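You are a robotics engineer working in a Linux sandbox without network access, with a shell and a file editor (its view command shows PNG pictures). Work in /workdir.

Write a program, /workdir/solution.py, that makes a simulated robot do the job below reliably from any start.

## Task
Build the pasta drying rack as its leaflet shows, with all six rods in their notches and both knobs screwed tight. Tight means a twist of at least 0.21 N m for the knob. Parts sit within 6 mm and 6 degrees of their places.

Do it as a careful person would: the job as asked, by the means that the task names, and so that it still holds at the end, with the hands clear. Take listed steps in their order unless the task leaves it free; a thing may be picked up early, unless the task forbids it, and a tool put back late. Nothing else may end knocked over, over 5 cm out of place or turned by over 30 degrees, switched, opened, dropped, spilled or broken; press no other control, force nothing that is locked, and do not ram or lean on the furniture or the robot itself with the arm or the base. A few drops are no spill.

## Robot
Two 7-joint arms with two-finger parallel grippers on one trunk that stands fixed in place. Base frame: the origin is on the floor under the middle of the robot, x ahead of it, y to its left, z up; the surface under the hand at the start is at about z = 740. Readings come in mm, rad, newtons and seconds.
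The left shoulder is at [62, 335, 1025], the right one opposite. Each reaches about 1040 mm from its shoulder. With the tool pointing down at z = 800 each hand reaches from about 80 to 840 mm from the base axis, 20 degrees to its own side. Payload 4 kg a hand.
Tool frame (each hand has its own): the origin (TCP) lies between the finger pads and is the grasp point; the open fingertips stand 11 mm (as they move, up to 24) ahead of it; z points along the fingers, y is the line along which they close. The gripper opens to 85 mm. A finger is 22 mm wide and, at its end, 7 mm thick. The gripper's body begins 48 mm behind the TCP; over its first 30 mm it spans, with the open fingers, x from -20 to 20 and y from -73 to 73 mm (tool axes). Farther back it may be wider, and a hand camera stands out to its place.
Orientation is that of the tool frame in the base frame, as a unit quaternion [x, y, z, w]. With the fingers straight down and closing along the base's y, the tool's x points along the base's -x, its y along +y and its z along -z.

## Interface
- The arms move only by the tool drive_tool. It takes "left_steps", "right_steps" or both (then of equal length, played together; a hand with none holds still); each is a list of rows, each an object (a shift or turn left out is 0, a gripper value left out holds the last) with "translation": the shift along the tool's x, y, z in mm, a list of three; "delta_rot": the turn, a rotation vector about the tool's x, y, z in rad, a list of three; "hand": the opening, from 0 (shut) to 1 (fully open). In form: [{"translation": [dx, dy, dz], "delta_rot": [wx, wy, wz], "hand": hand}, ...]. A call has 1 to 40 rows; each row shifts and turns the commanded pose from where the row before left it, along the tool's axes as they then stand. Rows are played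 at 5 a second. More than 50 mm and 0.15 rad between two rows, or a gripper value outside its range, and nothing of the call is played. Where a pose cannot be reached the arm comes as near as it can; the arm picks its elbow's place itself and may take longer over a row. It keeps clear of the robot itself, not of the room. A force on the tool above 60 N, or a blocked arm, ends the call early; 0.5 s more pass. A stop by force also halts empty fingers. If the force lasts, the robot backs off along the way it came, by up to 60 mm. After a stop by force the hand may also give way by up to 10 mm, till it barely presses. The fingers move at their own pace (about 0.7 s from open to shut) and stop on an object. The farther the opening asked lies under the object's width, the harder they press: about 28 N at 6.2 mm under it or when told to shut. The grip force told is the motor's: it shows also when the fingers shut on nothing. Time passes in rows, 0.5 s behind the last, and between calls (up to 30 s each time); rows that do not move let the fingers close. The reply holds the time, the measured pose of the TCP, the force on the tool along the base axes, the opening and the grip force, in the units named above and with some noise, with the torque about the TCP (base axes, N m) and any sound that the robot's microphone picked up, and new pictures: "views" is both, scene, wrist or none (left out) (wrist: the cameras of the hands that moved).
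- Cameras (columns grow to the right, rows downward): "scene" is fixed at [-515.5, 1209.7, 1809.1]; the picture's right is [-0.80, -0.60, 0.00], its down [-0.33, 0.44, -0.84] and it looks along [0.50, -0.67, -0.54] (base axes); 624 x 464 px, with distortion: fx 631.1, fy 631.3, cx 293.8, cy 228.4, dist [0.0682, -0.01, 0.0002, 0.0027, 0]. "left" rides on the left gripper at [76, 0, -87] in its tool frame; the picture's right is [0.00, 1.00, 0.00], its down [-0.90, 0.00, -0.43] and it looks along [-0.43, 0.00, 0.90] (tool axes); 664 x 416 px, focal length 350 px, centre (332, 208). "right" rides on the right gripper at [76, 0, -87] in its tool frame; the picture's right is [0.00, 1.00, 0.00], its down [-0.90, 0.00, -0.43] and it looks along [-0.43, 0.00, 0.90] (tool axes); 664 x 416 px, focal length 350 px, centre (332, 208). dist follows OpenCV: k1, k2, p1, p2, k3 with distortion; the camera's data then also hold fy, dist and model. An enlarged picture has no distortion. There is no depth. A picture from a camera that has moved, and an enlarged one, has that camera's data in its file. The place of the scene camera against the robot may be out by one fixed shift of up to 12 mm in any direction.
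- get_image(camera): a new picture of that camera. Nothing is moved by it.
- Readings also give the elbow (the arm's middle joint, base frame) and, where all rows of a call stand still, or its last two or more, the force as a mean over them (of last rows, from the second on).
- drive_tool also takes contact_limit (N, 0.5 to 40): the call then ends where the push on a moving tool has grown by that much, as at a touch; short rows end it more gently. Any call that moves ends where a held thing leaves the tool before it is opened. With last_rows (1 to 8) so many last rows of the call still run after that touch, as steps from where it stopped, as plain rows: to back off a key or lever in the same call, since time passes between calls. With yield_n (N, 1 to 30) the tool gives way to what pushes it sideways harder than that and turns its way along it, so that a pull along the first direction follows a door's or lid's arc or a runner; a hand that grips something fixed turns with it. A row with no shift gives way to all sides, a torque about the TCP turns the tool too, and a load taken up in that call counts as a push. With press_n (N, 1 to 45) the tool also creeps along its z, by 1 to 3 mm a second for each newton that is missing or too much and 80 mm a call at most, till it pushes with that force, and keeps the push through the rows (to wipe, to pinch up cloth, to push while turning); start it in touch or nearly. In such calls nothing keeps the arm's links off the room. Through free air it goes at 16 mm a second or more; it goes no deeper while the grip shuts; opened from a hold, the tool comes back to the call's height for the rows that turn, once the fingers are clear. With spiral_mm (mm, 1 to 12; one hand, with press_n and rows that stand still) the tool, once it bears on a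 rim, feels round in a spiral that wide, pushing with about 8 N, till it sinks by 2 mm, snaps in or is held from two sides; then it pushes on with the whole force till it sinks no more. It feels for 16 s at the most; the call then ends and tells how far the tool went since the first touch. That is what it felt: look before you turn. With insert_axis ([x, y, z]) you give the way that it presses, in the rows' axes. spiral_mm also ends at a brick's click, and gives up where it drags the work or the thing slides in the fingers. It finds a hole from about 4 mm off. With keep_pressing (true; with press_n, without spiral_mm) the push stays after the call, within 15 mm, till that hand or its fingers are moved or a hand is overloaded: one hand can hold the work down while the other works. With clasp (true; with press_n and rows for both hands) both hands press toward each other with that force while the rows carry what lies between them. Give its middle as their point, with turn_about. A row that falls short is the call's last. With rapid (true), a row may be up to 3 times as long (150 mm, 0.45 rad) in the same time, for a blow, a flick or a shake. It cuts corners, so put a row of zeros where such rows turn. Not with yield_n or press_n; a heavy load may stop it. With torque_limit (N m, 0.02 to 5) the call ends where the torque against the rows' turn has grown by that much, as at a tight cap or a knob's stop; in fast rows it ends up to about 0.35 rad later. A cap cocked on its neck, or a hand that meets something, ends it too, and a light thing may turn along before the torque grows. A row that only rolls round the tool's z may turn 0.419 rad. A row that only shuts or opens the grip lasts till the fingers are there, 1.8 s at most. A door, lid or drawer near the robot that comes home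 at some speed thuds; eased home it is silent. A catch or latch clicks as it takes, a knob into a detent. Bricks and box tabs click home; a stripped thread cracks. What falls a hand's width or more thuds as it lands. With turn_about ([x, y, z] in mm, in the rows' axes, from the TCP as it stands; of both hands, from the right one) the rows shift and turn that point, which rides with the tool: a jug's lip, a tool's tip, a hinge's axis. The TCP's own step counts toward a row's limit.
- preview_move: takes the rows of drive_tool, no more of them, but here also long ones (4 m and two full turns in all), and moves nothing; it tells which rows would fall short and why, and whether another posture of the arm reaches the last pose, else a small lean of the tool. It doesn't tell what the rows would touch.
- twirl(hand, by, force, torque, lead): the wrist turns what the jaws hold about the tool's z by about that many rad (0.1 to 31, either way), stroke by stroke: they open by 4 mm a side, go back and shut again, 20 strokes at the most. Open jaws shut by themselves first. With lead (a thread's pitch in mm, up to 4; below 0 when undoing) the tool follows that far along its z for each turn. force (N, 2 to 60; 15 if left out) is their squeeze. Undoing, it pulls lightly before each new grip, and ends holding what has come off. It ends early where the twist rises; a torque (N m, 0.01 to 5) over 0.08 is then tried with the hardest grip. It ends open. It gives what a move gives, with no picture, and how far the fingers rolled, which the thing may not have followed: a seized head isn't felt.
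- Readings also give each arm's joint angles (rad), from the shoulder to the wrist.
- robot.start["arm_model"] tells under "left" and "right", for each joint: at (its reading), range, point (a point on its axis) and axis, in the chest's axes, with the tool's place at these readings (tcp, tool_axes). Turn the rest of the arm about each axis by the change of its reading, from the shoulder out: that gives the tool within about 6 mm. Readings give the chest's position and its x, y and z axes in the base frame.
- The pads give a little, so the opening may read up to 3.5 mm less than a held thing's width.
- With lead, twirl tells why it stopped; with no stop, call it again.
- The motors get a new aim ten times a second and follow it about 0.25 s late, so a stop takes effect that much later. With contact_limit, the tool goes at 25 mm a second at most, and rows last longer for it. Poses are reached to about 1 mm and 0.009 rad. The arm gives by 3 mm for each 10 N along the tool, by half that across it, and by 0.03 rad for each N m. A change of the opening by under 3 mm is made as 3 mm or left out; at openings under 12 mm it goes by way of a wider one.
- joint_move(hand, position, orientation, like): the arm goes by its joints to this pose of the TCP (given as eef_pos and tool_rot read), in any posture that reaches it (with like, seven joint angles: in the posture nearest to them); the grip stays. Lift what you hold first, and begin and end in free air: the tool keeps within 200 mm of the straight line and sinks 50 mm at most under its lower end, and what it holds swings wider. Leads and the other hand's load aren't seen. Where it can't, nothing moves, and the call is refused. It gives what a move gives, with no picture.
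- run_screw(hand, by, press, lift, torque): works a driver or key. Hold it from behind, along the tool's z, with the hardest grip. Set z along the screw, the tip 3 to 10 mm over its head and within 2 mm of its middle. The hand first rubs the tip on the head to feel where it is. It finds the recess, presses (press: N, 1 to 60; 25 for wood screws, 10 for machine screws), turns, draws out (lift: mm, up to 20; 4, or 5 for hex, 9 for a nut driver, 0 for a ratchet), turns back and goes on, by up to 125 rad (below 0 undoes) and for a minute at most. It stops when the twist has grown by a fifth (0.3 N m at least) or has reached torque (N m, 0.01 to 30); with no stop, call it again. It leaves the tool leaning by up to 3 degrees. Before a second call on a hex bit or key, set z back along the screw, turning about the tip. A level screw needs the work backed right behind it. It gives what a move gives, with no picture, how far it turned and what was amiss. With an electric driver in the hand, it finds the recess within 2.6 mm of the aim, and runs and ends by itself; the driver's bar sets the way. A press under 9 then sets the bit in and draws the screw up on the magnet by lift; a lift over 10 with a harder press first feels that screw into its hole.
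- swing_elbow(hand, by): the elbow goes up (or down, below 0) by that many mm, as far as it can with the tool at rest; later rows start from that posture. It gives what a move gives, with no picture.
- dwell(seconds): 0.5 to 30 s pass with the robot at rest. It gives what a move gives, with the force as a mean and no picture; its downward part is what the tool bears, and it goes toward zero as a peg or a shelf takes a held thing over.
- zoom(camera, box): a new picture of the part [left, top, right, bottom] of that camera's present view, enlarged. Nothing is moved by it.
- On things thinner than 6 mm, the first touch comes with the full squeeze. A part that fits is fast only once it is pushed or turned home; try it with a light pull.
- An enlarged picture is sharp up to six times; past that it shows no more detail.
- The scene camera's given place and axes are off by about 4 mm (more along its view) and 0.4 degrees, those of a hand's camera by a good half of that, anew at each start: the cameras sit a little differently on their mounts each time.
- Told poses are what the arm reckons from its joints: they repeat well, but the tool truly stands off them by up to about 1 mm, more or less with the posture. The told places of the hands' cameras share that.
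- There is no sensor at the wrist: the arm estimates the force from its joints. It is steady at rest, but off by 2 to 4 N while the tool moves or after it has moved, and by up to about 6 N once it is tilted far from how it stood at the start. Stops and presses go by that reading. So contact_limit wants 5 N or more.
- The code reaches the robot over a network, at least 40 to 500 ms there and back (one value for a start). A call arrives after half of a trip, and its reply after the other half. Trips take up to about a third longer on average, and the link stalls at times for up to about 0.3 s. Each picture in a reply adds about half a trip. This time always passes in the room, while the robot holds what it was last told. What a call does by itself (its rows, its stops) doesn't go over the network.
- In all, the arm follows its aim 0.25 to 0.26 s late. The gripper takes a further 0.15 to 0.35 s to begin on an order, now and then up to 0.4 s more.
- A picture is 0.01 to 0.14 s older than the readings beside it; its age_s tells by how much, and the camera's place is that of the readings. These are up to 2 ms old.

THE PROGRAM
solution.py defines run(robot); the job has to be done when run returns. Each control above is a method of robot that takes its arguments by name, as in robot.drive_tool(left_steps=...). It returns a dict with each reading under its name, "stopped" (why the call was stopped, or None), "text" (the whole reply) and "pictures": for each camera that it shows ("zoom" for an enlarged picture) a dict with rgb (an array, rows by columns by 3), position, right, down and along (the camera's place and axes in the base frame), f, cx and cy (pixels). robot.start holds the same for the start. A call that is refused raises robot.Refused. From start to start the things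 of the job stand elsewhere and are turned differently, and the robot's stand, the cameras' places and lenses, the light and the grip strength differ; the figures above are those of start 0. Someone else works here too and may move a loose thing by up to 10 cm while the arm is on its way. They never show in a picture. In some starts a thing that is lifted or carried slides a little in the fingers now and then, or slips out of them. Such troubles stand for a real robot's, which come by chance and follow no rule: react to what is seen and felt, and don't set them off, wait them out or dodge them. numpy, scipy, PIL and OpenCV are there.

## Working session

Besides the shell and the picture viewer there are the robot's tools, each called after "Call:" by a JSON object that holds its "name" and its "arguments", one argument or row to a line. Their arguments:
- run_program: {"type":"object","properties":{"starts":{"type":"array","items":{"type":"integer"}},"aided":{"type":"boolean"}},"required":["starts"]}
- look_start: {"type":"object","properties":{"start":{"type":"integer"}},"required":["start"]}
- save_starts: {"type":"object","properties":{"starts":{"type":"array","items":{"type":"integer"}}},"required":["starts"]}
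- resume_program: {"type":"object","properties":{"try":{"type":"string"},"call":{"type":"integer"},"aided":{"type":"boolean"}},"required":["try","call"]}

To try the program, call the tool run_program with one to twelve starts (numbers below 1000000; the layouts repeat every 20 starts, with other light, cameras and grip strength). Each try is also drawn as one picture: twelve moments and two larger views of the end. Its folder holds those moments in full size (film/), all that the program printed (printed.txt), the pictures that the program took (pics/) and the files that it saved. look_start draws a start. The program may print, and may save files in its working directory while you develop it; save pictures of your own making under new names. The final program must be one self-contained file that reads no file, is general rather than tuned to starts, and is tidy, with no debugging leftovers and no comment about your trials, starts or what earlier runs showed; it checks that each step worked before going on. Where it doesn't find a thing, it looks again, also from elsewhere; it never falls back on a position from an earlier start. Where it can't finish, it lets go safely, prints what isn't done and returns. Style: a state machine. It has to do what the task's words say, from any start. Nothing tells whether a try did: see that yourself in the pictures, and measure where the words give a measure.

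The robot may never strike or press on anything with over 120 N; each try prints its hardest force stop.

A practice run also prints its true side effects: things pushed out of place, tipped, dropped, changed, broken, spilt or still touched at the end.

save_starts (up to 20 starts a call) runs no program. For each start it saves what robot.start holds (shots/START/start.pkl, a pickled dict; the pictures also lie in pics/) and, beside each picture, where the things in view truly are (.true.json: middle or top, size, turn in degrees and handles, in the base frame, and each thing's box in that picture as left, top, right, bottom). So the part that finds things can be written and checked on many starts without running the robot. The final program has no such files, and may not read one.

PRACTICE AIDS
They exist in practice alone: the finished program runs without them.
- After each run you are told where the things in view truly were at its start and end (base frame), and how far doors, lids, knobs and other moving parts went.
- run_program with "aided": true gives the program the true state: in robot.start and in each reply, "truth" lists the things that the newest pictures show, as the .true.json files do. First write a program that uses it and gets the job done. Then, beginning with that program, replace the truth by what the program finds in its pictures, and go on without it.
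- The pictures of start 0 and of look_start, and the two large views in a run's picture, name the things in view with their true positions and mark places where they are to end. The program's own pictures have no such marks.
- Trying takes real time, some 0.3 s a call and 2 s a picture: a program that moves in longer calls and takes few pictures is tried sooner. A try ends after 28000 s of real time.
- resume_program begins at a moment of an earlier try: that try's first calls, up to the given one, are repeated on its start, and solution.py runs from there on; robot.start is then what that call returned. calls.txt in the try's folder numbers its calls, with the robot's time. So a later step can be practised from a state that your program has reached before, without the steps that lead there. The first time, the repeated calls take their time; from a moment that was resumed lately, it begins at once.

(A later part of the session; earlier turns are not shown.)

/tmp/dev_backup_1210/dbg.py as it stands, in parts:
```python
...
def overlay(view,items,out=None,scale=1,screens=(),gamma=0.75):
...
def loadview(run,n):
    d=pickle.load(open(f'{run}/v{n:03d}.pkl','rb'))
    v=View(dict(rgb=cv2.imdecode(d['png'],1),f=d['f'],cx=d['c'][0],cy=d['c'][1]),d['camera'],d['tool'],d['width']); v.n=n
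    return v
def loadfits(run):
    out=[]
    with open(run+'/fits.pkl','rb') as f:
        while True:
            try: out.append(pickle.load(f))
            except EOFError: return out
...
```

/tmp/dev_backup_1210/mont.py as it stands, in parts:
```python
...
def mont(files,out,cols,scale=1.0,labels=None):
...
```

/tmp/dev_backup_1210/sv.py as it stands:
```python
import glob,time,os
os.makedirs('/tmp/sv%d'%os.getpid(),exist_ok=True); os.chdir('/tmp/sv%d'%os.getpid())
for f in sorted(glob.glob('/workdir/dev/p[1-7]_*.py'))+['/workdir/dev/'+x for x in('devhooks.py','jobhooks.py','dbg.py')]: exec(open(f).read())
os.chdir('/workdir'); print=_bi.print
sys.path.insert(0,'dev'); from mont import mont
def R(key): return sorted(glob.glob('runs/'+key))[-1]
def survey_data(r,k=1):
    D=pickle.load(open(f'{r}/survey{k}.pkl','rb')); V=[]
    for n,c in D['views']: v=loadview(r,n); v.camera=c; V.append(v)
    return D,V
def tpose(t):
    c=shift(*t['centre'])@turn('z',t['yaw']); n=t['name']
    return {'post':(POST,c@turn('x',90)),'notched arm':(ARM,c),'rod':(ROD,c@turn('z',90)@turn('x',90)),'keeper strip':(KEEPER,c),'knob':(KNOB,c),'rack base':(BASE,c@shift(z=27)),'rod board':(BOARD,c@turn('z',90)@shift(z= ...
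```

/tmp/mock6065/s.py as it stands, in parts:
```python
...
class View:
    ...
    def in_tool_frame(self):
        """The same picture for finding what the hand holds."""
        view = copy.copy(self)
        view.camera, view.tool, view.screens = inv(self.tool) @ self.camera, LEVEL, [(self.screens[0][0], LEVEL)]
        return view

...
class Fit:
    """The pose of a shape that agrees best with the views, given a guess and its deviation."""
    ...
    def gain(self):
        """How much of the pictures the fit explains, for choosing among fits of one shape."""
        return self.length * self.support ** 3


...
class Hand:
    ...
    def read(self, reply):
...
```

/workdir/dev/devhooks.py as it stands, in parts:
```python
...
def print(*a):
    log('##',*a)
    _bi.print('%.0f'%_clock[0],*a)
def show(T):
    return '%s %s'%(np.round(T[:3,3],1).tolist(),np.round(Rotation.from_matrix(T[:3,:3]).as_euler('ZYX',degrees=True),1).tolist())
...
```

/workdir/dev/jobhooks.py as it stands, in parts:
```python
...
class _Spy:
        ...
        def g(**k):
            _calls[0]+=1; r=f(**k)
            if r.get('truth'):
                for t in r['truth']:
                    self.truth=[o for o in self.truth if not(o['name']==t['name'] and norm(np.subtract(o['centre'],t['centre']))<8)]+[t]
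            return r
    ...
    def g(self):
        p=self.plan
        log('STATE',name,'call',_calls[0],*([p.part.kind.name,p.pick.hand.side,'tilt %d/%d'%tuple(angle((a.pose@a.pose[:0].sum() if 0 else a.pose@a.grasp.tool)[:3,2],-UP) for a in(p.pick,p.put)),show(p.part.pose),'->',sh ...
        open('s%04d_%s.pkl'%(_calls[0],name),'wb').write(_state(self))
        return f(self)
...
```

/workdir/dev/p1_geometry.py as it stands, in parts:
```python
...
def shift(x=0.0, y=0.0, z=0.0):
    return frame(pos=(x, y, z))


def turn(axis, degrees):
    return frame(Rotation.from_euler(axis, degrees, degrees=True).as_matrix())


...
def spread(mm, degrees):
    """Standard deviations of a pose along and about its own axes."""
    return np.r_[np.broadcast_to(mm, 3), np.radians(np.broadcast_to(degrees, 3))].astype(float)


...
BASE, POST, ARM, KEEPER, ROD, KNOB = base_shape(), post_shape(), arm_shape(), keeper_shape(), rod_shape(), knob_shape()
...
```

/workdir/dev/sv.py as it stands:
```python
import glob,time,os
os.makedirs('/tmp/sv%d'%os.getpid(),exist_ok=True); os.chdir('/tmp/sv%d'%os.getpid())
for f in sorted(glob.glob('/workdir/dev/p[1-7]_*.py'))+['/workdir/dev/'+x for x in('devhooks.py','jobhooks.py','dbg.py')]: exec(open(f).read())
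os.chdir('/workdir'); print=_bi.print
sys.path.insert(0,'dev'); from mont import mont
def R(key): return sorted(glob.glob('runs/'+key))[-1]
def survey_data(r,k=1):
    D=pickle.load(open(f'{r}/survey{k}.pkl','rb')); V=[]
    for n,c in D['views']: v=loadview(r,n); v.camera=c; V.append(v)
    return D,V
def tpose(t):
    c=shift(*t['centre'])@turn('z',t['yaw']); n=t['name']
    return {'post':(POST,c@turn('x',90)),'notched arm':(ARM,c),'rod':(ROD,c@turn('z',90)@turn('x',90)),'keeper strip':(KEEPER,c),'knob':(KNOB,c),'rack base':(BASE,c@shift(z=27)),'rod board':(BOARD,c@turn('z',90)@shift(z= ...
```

View /workdir/dev/m1.png

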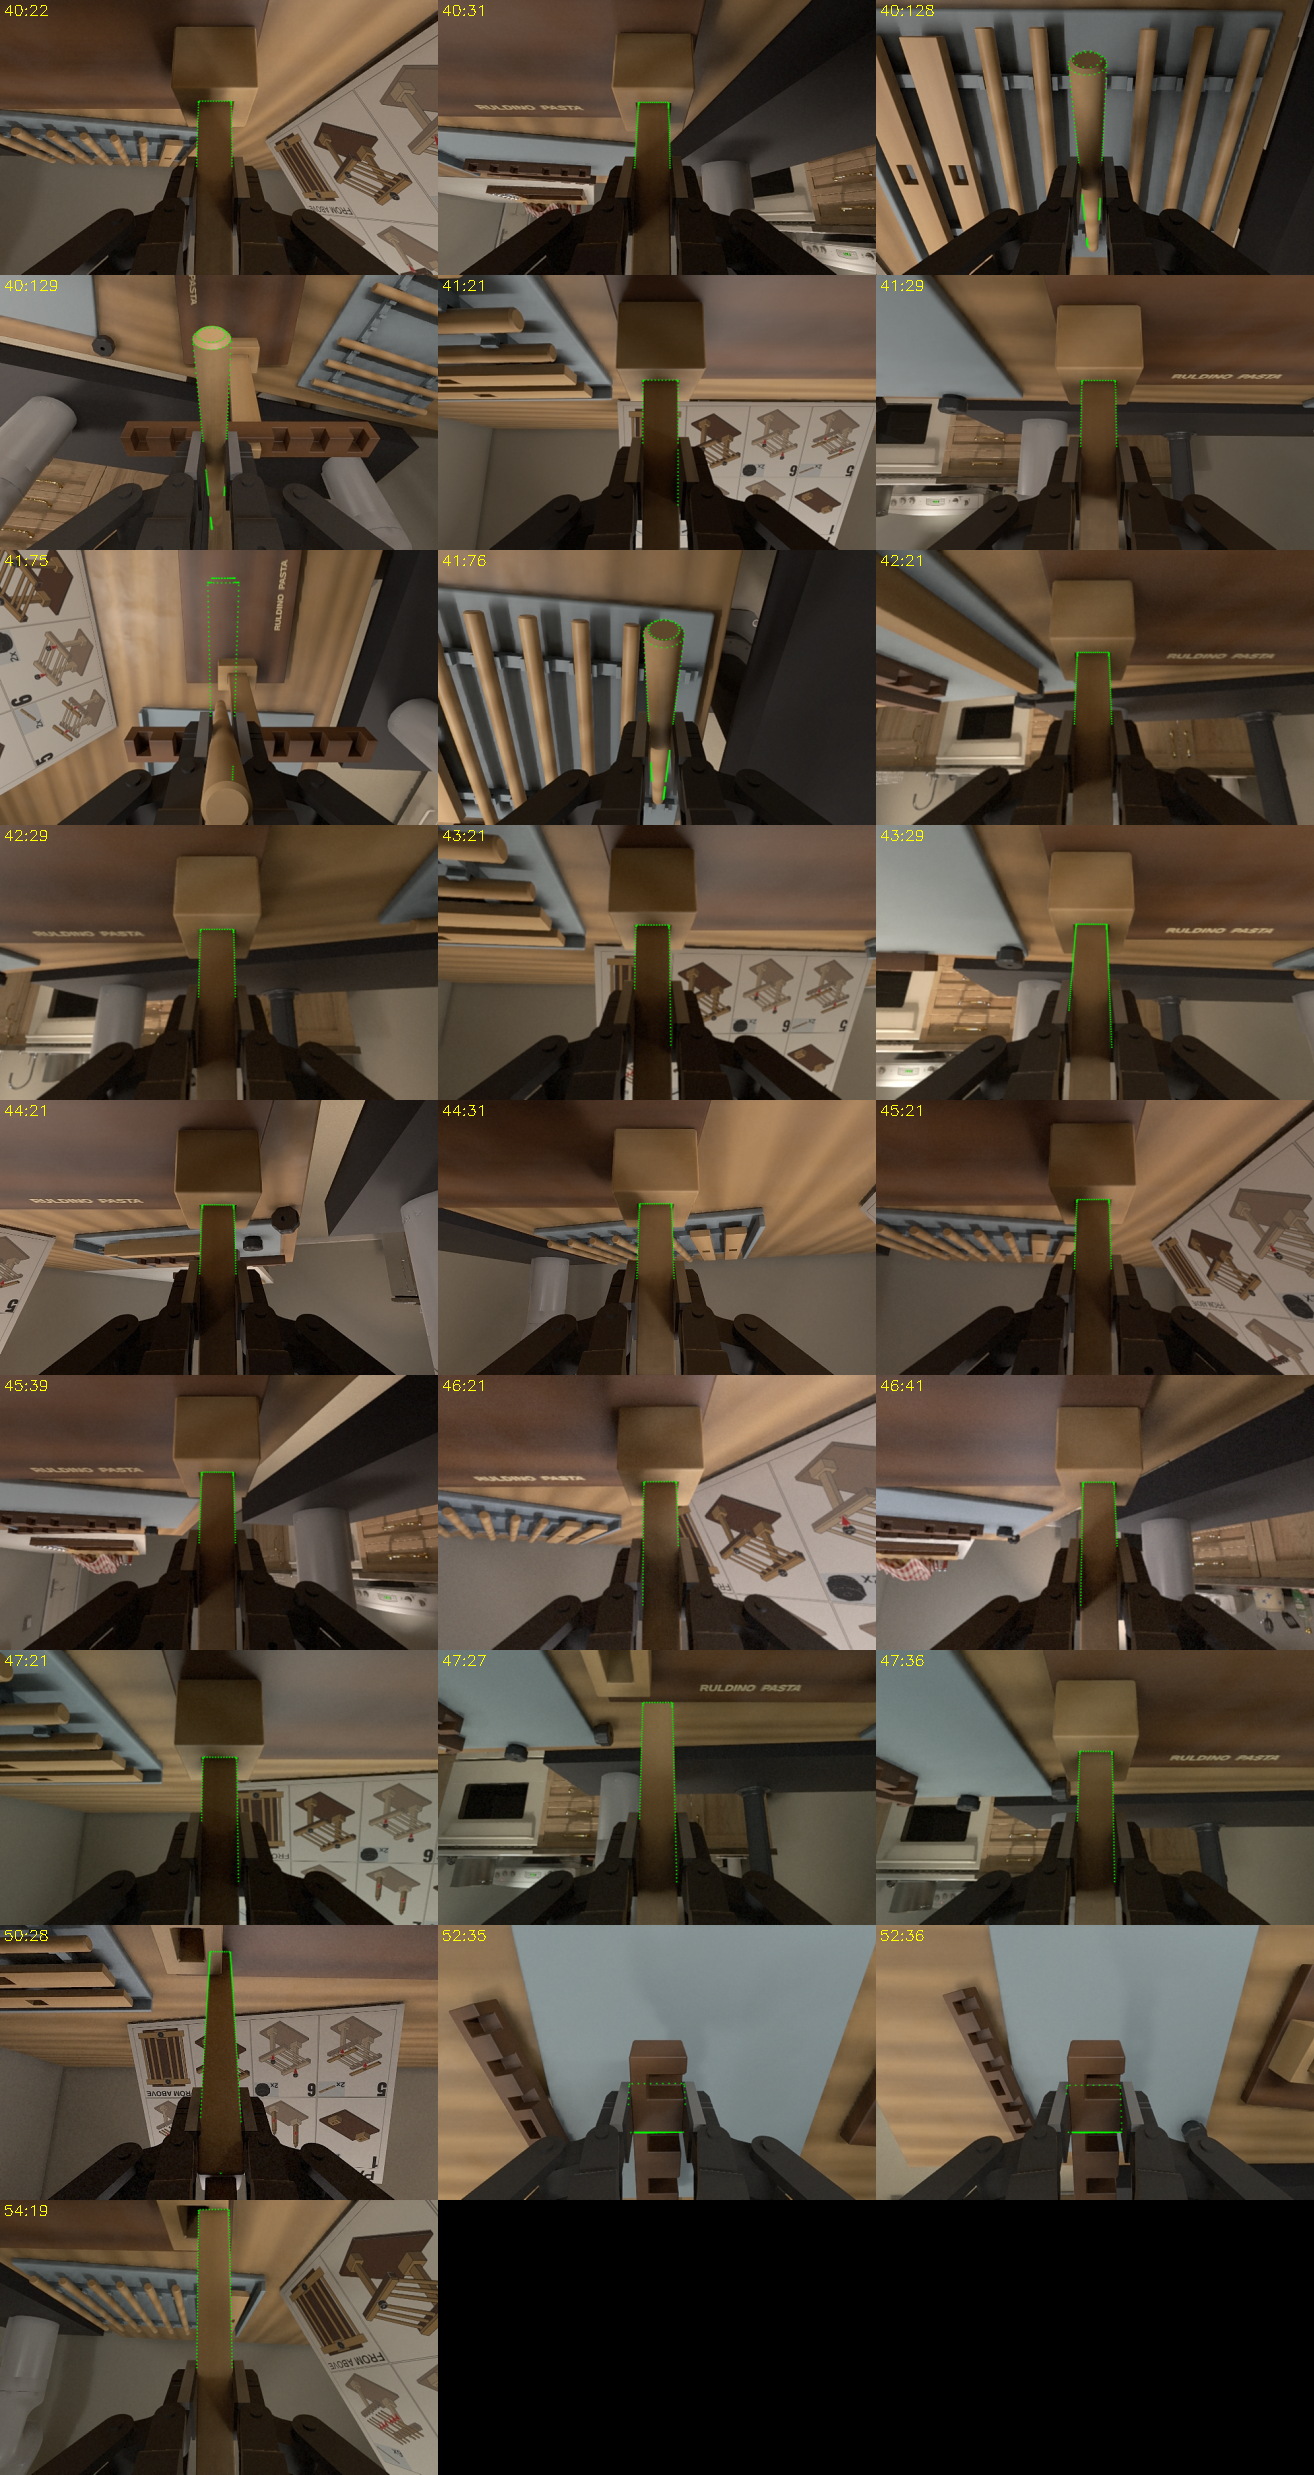

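```bash
cd /workdir; export OMP_NUM_THREADS=1; cat > dev/t21.py <<'E'
exec(open('dev/sv.py').read())
VERBOSE[0]=False
r=R('020*52'); f=[f for f in loadfits(r) if f[7] and f[0]==[35]][0]
v=loadview(r,35); g=f[2]; views=[v.in_tool_frame()]; shape=ARM
across=np.abs(g[1,:3])>0.8; dev=spread(np.where(across, 0.7, 6 + shape.axis), np.where(across, 6, 0.5))
res=[]
for swing in range(-90,91,10):
    for slide in range(-100,101,10):
        q=Fit(views,shape,turn('y',swing)@g@shift(*slide*shape.axis),dev); res.append((q.gain(),q.support,q.length,swing,slide,q.pose))
res.sort(key=lambda a:-a[0])
for a in res[:10]: print(np.round(a[:5],2),show(a[5]))
mont([overlay(v,[(ARM,v.tool@a[5])]) for a in res[:2]],'dev/m1.png',2,1,[0,1])
E
timeout 550 python3 dev/t21.py
```

```text
[ 260.48    0.91  343.79   50.   -100.  ] [-66.26, -0.07, 83.14] [89.45, 0.0, -132.46]
[253.81   0.89 357.45 -90.   100.  ] [-9.83, -0.11, 112.36] [90.33, -0.08, 69.92]
[235.26   0.88 343.56  50.   -90.  ] [-60.79, 0.19, 77.17] [89.62, -0.21, -132.46]
[ 217.27    0.86  343.81   40.   -100.  ] [-65.83, -0.28, 78.16] [89.45, 0.04, -133.36]
[213.38   0.85 351.38  40.   -80.  ] [-52.17, 0.61, 67.74] [90.05, -0.64, -132.47]
[208.76   0.84 358.19  50.   -60.  ] [-37.3, 0.18, 51.47] [89.63, -0.26, -132.45]
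[192.01   0.82 350.95  50.   -80.  ] [-52.79, 0.25, 68.42] [89.67, -0.26, -132.47]
[184.65   0.9  250.45  40.   -10.  ] [-1.97, 0.06, 12.83] [89.64, -0.32, -132.45]
[179.73   0.8  351.45  40.   -90.  ] [-51.26, 0.77, 64.35] [90.17, -0.71, -132.9]
[176.12   0.79 358.3   40.   -70.  ] [-42.58, 0.1, 57.24] [89.64, -0.34, -132.46]
```

View /workdir/dev/m1.png

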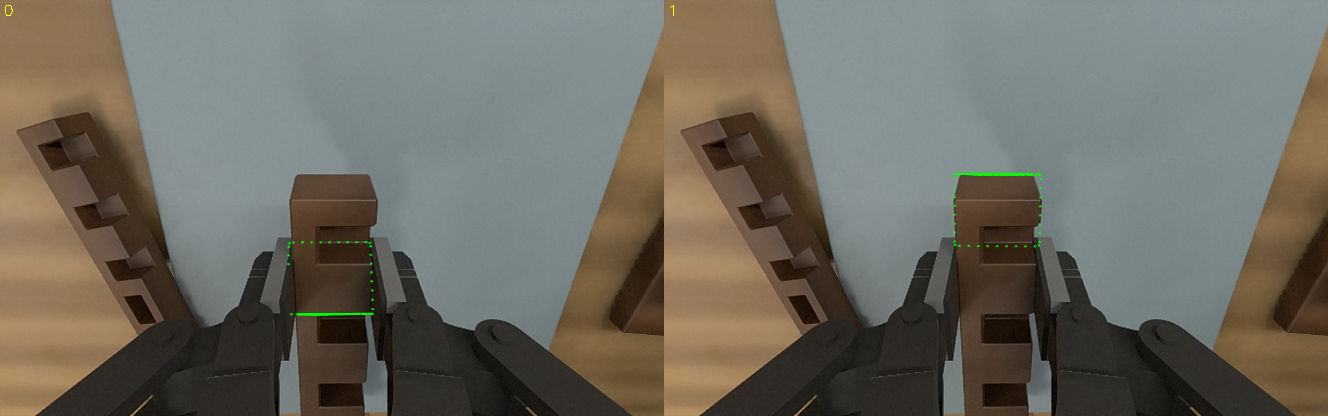

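```bash
cd /workdir; ls; ls dev; wc -l dev/p*_*.py; cat dev/build.sh
```

```text
__pycache__
dev
pics
runs
shots
solution.py
start0
build.sh
collect.py
data.py
dbg.py
devhooks.py
exp1.py
geo.py
jobhooks.py
lay.py
lib0.py
m1.png
m2.png
mock.py
mont.py
ov.py
p1_geometry.py
p2_vision.py
p3_arm.py
p4_parts.py
p5_plan.py
p6_find.py
p7_job.py
patch.py
pre.py
rep.py
resume.sh
sv.py
t1.py
t10.py
t11.py
t12.py
t13.py
t14.py
t15.py
t16.py
t17.py
t18.py
t19.py
t2.py
t20.py
t21.py
t3.py
t4.py
t5.py
t6.py
t7.py
t8.py
t9.py
world.py
x1.py
x2.py
   294 dev/p1_geometry.py
   184 dev/p2_vision.py
   278 dev/p3_arm.py
   168 dev/p4_parts.py
   376 dev/p5_plan.py
   423 dev/p6_find.py
   437 dev/p7_job.py
  2160 total
#!/bin/bash
# build.sh [exp file]: dev build with hooks; no argument: dev build of the job; "final": clean build
cd /workdir
if [ "$1" = final ]; then cat dev/p[0-9]_*.py > solution.py
elif [ -n "$1" ]; then cat dev/p[0-4]_*.py dev/devhooks.py $1 > solution.py
else cat dev/p[0-9]_*.py dev/devhooks.py dev/jobhooks.py > solution.py; fi
python3 -m py_compile solution.py
```

```bash
cd /workdir; cat dev/p7_job.py | head -420
```

```text
# ----------------------------------------------------------------------------
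# The job
# ----------------------------------------------------------------------------

TOUCH = 8.0
THREAD_PITCH = 1.0
TIGHT = 0.30
SEATED = (4.5, 4.0)
ON_STUD = (10.0, 12.0)
SCREWED_DOWN = 3.0
HEADROOM = 45.0
PATIENCE = 7
PECKS = [(0, 0), (1, 0), (-1, 0), (0, 1), (0, -1), (2, 0), (-2, 0), *rectangle(2.2, 2.2)]


class State(enum.Enum):
    SURVEY = enum.auto()
    CHOOSE = enum.auto()
    APPROACH = enum.auto()
    PICK = enum.auto()
    LAY_DOWN = enum.auto()
    ALIGN = enum.auto()
    INSERT = enum.auto()
    SCREW = enum.auto()
    CHECK = enum.auto()
    REVIEW = enum.auto()
    RECOVER = enum.auto()
    FINISH = enum.auto()
    END = enum.auto()


class Job:
    """The state machine that builds the rack. Each state is a method that gives the next state."""

    def __init__(self, robot):
        self.robot = robot
        self.place = Workplace(robot)
        self.finder = Finder(self.place)
        self.plan = None
        self.way_out = None
        self.stale = False
        self.reviewed = 0
        self.progress, self.troubles, self.carries, self.alignments = 0, 0, 0, 0

    def run(self, state=State.SURVEY):
        while state is not State.END:
            try:
                state = getattr(self, state.name.lower())()
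            except (Trouble, self.robot.Refused) as trouble:
                print(f"{state.name}: {trouble}")
                self.troubles += 1
                if state is State.FINISH:
                    state = State.END
                else:
                    state = State.RECOVER if self.troubles < PATIENCE + 2 else State.FINISH
        self.report()

    def report(self):
        left = Counter(slot.kind.name for slot in self.place.slots if not slot.done)
        if left:
            print("Not done:", ", ".join(f"{name} ({count})" for name, count in left.items()))
        else:
            print("The rack is built and both knobs are tight.")

    # Looking

    def look_twice(self, hand, part):
        """Pictures of a part from here and from a little to the side, where the hand then stays."""
        views = [hand.look(part.corners)]
        for side in (65, -65, 35, -35):
            aside = shift(z=15) @ hand.tool @ shift(40 if part.kind is RODS else 0, side)
            if self.place.within_reach(hand, aside):
                hand.drive(aside)
                return views + [hand.look(part.corners)]
        return views

    def find_load(self, hand, view):
        """The held part's pose in the hand, or None. The pads fix it across; along them it may slide and swing."""
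        load, views = hand.load, [view.in_tool_frame()]
        shape, across = load.kind.shape, np.abs(load.pose[1, :3]) > 0.8
        screens = [(body, inv(view.tool) @ pose) for body, pose in self.place.bodies()]

        def deviation(slack):
            if shape is KNOB:
                return spread(0.6 + slack / 3, (1 + slack, 1 + slack, 4 + slack))
            return spread(np.where(across, 0.7, slack + shape.axis), np.where(across, slack, 0.5))

        best = unmoved = Fit(views, shape, load.pose, deviation(0.4), screens)
        for slack in (3.0, 12.0):
            fit = Fit(views, shape, load.pose, deviation(slack), screens)
            best = fit if fit.support > best.support + 0.08 else best
        if unmoved.support < SURE and shape is not KNOB:
            guesses = [turn("y", swing) @ load.pose @ shift(*slide * shape.axis)
                       for swing in range(-60, 61, 15) for slide in range(-90, 91, 15)]
            fit = best_fit(views, shape, guesses, deviation(6.0), screens)
            best = fit if fit.support > SURE and fit.gain() > 1.25 * best.gain() else best
        return best.pose if best.support > SEEN else None

    def measure_load(self, hand, view):
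        """Bring the held part's pose in the hand up to date; gives how far it has moved, in mm and degrees."""
        before, pose = hand.load.pose, self.find_load(hand, view)
        hand.load.sure = pose is not None
        if pose is None:
            raise Trouble(f"the {hand.load.kind.name} can't be made out in the hand")
        hand.load.pose = pose
        return gap(before, pose)

    def measure_height(self, hand, seat):
        """How high the held part's nose still stands over the seat."""
        load, pose = hand.load, self.find_load(hand, hand.look())
        load.pose = load.pose if pose is None else pose
        return apply(hand.tool @ load.pose, load.kind.nose)[:, 2].max() - apply(seat, load.kind.nose)[:, 2].max()

    def measure_supports(self, slot, views, mm):
        """Bring the rack's model into line with what these views show of a slot's supports."""
        place, parts = self.place, self.place.supports(slot)
        if not parts:
            fit = Fit(views, BASE, place.base, spread((mm, mm, 0.5), (0.1, 0.1, mm / 3)), place.bodies()[1:])
            if fit.length < IN_SIGHT:
                return False
            if fit.support < SEEN:
                raise Lost("the base is not where it was")
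            place.move_rack(fit.pose @ inv(place.base))
        found = False
        for part in parts:
            main = part.kind is parts[0].kind
            deviation = spread((mm, mm, 0.7), (0.3, 0.3, 0.8)) if main else spread((1, 1, 0.4), (0.2, 0.2, 0.8))
            fit = Fit(views, part.kind.shape, part.pose, deviation, place.bodies(part))
            if main and fit.length > (3 if found else 1) * IN_SIGHT and fit.support < LIKELY:
                raise Lost(f"a {part.kind.name} of the rack is not where it was")
            if fit.support < LIKELY or (main and fit.length < IN_SIGHT):
                continue
            if main and not found:
                top = apply(inv(part.pose), (place.base @ slot.pose)[:3, 3]) * (part.kind is POSTS)
                place.move_rack(shift(*(apply(fit.pose, top) - apply(part.pose, top))))
            part.pose, found = fit.pose, True
        return found or not parts

    # States

    def survey(self):
        if self.troubles >= PATIENCE:
            return State.FINISH
        self.finder.survey()
        self.stale = False
        return State.CHOOSE

    def choose(self):
        place = self.place
        if self.stale:
            return State.SURVEY
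        done = sum(slot.done for slot in place.slots)
        if done > self.progress:
            self.progress, self.troubles, self.carries = done, 0, 0
        slots = place.open_slots()
        if self.reviewed < done and (not slots or (slots[0].kind is KEEPERS and len(slots) == 2)):
            return State.REVIEW
        if not slots:
            return State.FINISH
        self.carries += 1
        if self.carries > 3 * PATIENCE:
            return State.FINISH

        kind = slots[0].kind
        for part in [part for part in place.loose if part.kind is kind and not part.sure]:
            if not self.finder.inspect(part):
                place.loose.remove(part)
        parts = [part for part in place.loose if part.kind is kind]
        for part, slot in itertools.product(parts, slots):
            part.normalise()
            if not slot.part and within(place.misfit(slot, part), ON_STUD if kind is KNOBS else SEATED):
                place.loose.remove(part)
                slot.part = part
                return State.CHOOSE
        if loose_knobs := [slot for slot in slots if slot.part]:
            self.plan = place.tightening_plan(loose_knobs[0])
        elif not parts:
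            raise Lost(f"no loose {kind.name} is in sight")
        else:
            self.plan = place.direct_plan(parts, slots)
            for part in parts:
                self.plan = self.plan or place.regrasp_plan(part, slots)
        if not self.plan:
            for part in parts:
                part.failed, part.sure = (), False
            raise Trouble(f"no {kind.name} can be gripped so that it reaches its place")
        return State.APPROACH

    def approach(self):
        """Go to the part and see whether it and its neighbours still lie so that the grip will do."""
        place, part, pick = self.place, self.plan.part, self.plan.pick
        hand, kind = pick.hand, part.kind
        hand.grip(pick.grasp.opening)
        try:
            place.travel(hand, shift(*pick.door) @ part.pose @ pick.grasp.tool, pick.joints)
        except Blocked:
            part.failed += ((hand, pick.grasp),)
            return State.CHOOSE
        views = self.look_twice(hand, part)
        fit = refit(views, part, place.screens(part))
        if fit.support < SEEN:
            raise Lost(f"the {kind.name} is not where it was")
        part.pose = nearest_twin(fit.pose, kind.twins, part.pose)
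        part.normalise()
        for other in place.loose:
            if other.sure and other is not part and gap(other.pose, part.pose)[0] < 80:
                fit = confirm(views, other, place.screens(other))
                if fit.merit() > SURE:
                    other.pose = fit.pose
        access = place.access(hand, pick.grasp, kind.shape, part.pose, LIFT, place.clutter(part))
        if not access or not within(gap(part.pose, pick.pose), (25, 15)):
            return State.CHOOSE
        self.plan.pick = access
        return State.PICK

    def pick(self):
        place, part, pick = self.place, self.plan.part, self.plan.pick
        hand, grasp = pick.hand, pick.grasp
        tool = pick.pose @ grasp.tool
        hand.drive(shift(*pick.door) @ tool)
        self.way_out = hand, hand.tool, grasp.opening
        hand.descend(shift(*pick.door * 0.4) @ tool, [(0, 0, fingertip(grasp.opening))], unit(pick.door), 0.7)
        hand.drive(tool, 5, contact_limit=TOUCH)
        hand.rest()
        if gap(hand.tool, tool)[0] > 3.5:
            part.failed += ((hand, grasp),)
            raise Lost(f"the fingers met something on their way to the {part.kind.name}")
        hand.grip(0)
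        hand.rest()
        if abs(hand.width - grasp.width) > 4:
            part.failed += ((hand, grasp),)
            raise Lost(f"the fingers missed the {part.kind.name}")
        if part in place.built:
            return State.SCREW

        place.loose.remove(part)
        hand.load, hand.load_width = Part(part.kind, inv(hand.tool) @ part.pose), hand.width
        hand.load.pose[1, 3] = 0.0
        self.way_out = hand, shift(z=LIFT) @ hand.tool, grasp.opening
        hand.nudge(LIFT * UP, 15)
        self.way_out, self.alignments = None, 0
        if not within(self.measure_load(hand, hand.look()), (15, 12)):
            raise Trouble(f"the {part.kind.name} has slid in the fingers")
        return State.ALIGN if self.plan.slot else State.LAY_DOWN

    def lay_down(self):
        """Set the held part on its free place; by feel alone where its pose in the hand is unknown or allows no better."""
        place, put = self.place, self.plan.put
        hand, load = put.hand, put.hand.load
        tool = put.pose @ put.grasp.tool
        self.come_over(put, tool, LIFT)
        pose = self.find_load(hand, hand.look())
        load.pose = inv(put.grasp.tool) if pose is None else pose
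        if pose is not None and (adapted := place.as_held(put, put.pose, LIFT)):
            put, tool = adapted, put.pose @ inv(pose)
            place.travel(hand, shift(z=LIFT) @ tool, put.joints)
            hand.drive(shift(z=LIFT if self.stale else 14) @ tool)
        else:
            self.stale = True
        self.way_out = hand, shift(z=LIFT) @ tool, put.grasp.opening
        for _ in range(3):
            hand.drive(shift(z=-4) @ tool, 3, contact_limit=TOUCH - 2)
            if hand.tool[2, 3] < tool[2, 3] + 10:
                break
        place.loose.append(self.let_go(put))
        return State.CHOOSE

    def come_over(self, access, tool, height):
        """Carry the load to this height over a pose of the tool or, since it may slide on the way, to well above it."""
        with contextlib.suppress(Blocked):
            return self.place.travel(access.hand, shift(z=height + HEADROOM) @ tool, access.joints)
        self.place.travel(access.hand, shift(z=height) @ tool, access.joints)

    def let_go(self, access):
        """Ease off, open and leave; gives the part as it was left."""
        hand = access.hand
        hand.rest()
        if hand.force[2] > 4:
            hand.nudge(0.3 * (hand.force[2] - 2) * UP)
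        part = Part(hand.load.kind, hand.tool @ hand.load.pose)
        hand.load = None
        self.way_out = hand, shift(*access.door) @ hand.tool, access.grasp.opening
        self.leave()
        return part

    def leave(self):
        """Go back into free air the way the hand came, with open fingers unless they hold a part."""
        hand, tool, opening = self.way_out
        self.way_out = None
        if not hand.load:
            hand.grip(opening)
        hand.drive(tool, 15)

    def align(self):
        """Hold the part over its seat and measure both, from two places; begin again if the part slides meanwhile."""
        place, slot, put = self.place, self.plan.slot, self.plan.put
        hand, kind = put.hand, slot.kind
        self.alignments += 1
        seat = place.seat(slot, put.pose)
        self.come_over(put, seat @ put.grasp.tool, kind.hover)
        self.measure_load(hand, hand.look())
        put = place.as_held(put, seat, kind.hover)
        if not put or self.alignments > 3:
            raise Trouble(f"the {kind.name} has slid too far in the fingers")
        self.plan.put = put
        place.travel(hand, shift(z=kind.hover) @ seat @ inv(hand.load.pose), put.joints)
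        views = []
        for x, y, up in kind.sights:
            tool = shift(z=kind.hover + up) @ seat @ inv(hand.load.pose)
            tool = shift(*(x * unit(tool[:3, 0] * (1, 1, 0)) + y * tool[:3, 1])) @ tool
            if not place.within_reach(hand, tool, 1.0):
                tool = shift(z=kind.hover) @ seat @ inv(hand.load.pose) @ shift(y=np.sign(y) * 30)
            hand.drive(tool)
            views.append(hand.look())
            if not within(self.measure_load(hand, views[-1]), (8, 6)):
                hand.nudge(HEADROOM * UP)
                return State.ALIGN
            found = self.measure_supports(slot, views, 4.0 - len(views))
            seat = place.seat(slot, seat)
        if not found:
            raise Lost(f"the place for the {kind.name} is not in sight")
        hand.drive(shift(z=kind.hover + kind.sights[-1][2]) @ seat @ inv(hand.load.pose))
        return State.INSERT

    def insert(self):
        """Lower the part by feel; where it lands on a rim, try again a little to one side."""
        slot, put = self.plan.slot, self.plan.put
        hand, kind = put.hand, slot.kind
        seat = self.place.seat(slot, put.pose)
        for x, y in np.multiply(PECKS[:5] if self.alignments == 1 else PECKS, kind.play):
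            tool = seat @ inv(hand.load.pose)
            self.way_out = hand, shift(z=kind.hover) @ tool, put.grasp.opening
            tool = shift(*x * np.cross(tool[:3, 1], UP) + y * tool[:3, 1]) @ tool
            hand.descend(shift(z=kind.entry + 3) @ tool, apply(hand.load.pose, kind.nose))
            hand.drive(shift(z=kind.stop) @ tool, kind.pace, contact_limit=TOUCH)
            height = self.measure_height(hand, seat)
            if height > kind.home and kind is POSTS:
                hand.feel_in()
                height = self.measure_height(hand, seat)
            if height > kind.home:
                hand.nudge(max(kind.entry + 3 - height, 3) * UP, 8)
            elif kind is KNOBS:
                slot.part, slot.tight, hand.load = Part(kind, hand.tool @ hand.load.pose), False, None
                return State.SCREW
            else:
                slot.part = self.let_go(put)
                return State.CHECK
        self.leave()
        if self.alignments < 2:
            return State.ALIGN
        raise Trouble(f"the {kind.name} doesn't go in")

    def screw(self):
        """Turn the knob, which the fingers hold on its stud, till the twist rises with the knob down on the keeper."""
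        place, slot, put = self.place, self.plan.slot, self.plan.put
        hand, knob = put.hand, slot.part
        seat = place.seat(slot)
        for _ in range(8):
            self.way_out = hand, shift(*put.door) @ hand.tool, KNOB_OPENING
            stopped = hand.twirl(3 * np.pi, TIGHT, THREAD_PITCH)
            fit = confirm([hand.look()], knob, place.screens(knob))
            if fit.support < LIKELY:
                place.loose.append(Part(KNOBS, knob.pose, sure=False))
                slot.part = None
                raise Lost("the knob is not on its stud")
            knob.pose = fit.pose
            if stopped and knob.pose[2, 3] - seat[2, 3] < SCREWED_DOWN:
                slot.tight = True
                self.way_out = hand, shift(*put.door) @ hand.tool, KNOB_OPENING
                self.leave()
                return State.CHECK
            hand.nudge(knob.pose[:3, 3] - (hand.tool @ inv(put.grasp.tool))[:3, 3])
            if stopped:
                hand.twirl(-2 * np.pi, TIGHT, -THREAD_PITCH)
        raise Trouble("the knob doesn't come tight")

    def check(self):
        place, slot = self.place, self.plan.slot
        hand, part = self.plan.put.hand, slot.part
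        views = self.look_twice(hand, part)
        fit = confirm(views, part, place.screens(part))
        if fit.support > SEEN:
            part.pose = fit.pose
            self.measure_supports(slot, views, 2.0)
            part.pose = fit.pose
            part.normalise()
        if fit.support < SEEN or not within(place.misfit(slot, part), SEATED):
            slot.part, part.sure = None, False
            place.loose.append(part)
        return State.CHOOSE

    def review(self):
        """Look over the top of the rack: is everything still in its seat?"""
        place = self.place
        tops = [slot for slot in place.slots if slot.part and slot.kind in (RODS, KEEPERS, KNOBS)]
        views = self.finder.close_views(np.vstack([slot.part.corners for slot in tops]), 330, place.screens())
        for slot in tops:
            part = slot.part
            fit = confirm(views, part, place.screens(part))
            seen = Part(part.kind, fit.pose)
            if not place.bears(slot) and (fit.support < LIKELY or not within(place.misfit(slot, seen), (5, 5))):
                slot.part, part.sure = None, False
                place.loose.append(part)
        self.reviewed = len(tops) + 4
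        return State.CHOOSE

    def recover(self):
        """Get clear of the work, lay back what the hand holds, and look at everything anew."""
        self.stale = True
        for hand in self.place.hands:
            hand.still = False
            with contextlib.suppress(Lost):
                hand.rest()
        if self.way_out:
            self.leave()
        if self.plan and self.plan.pick.hand.load:
            self.plan.put, self.plan.slot = self.plan.pick, None
            return State.LAY_DOWN
```

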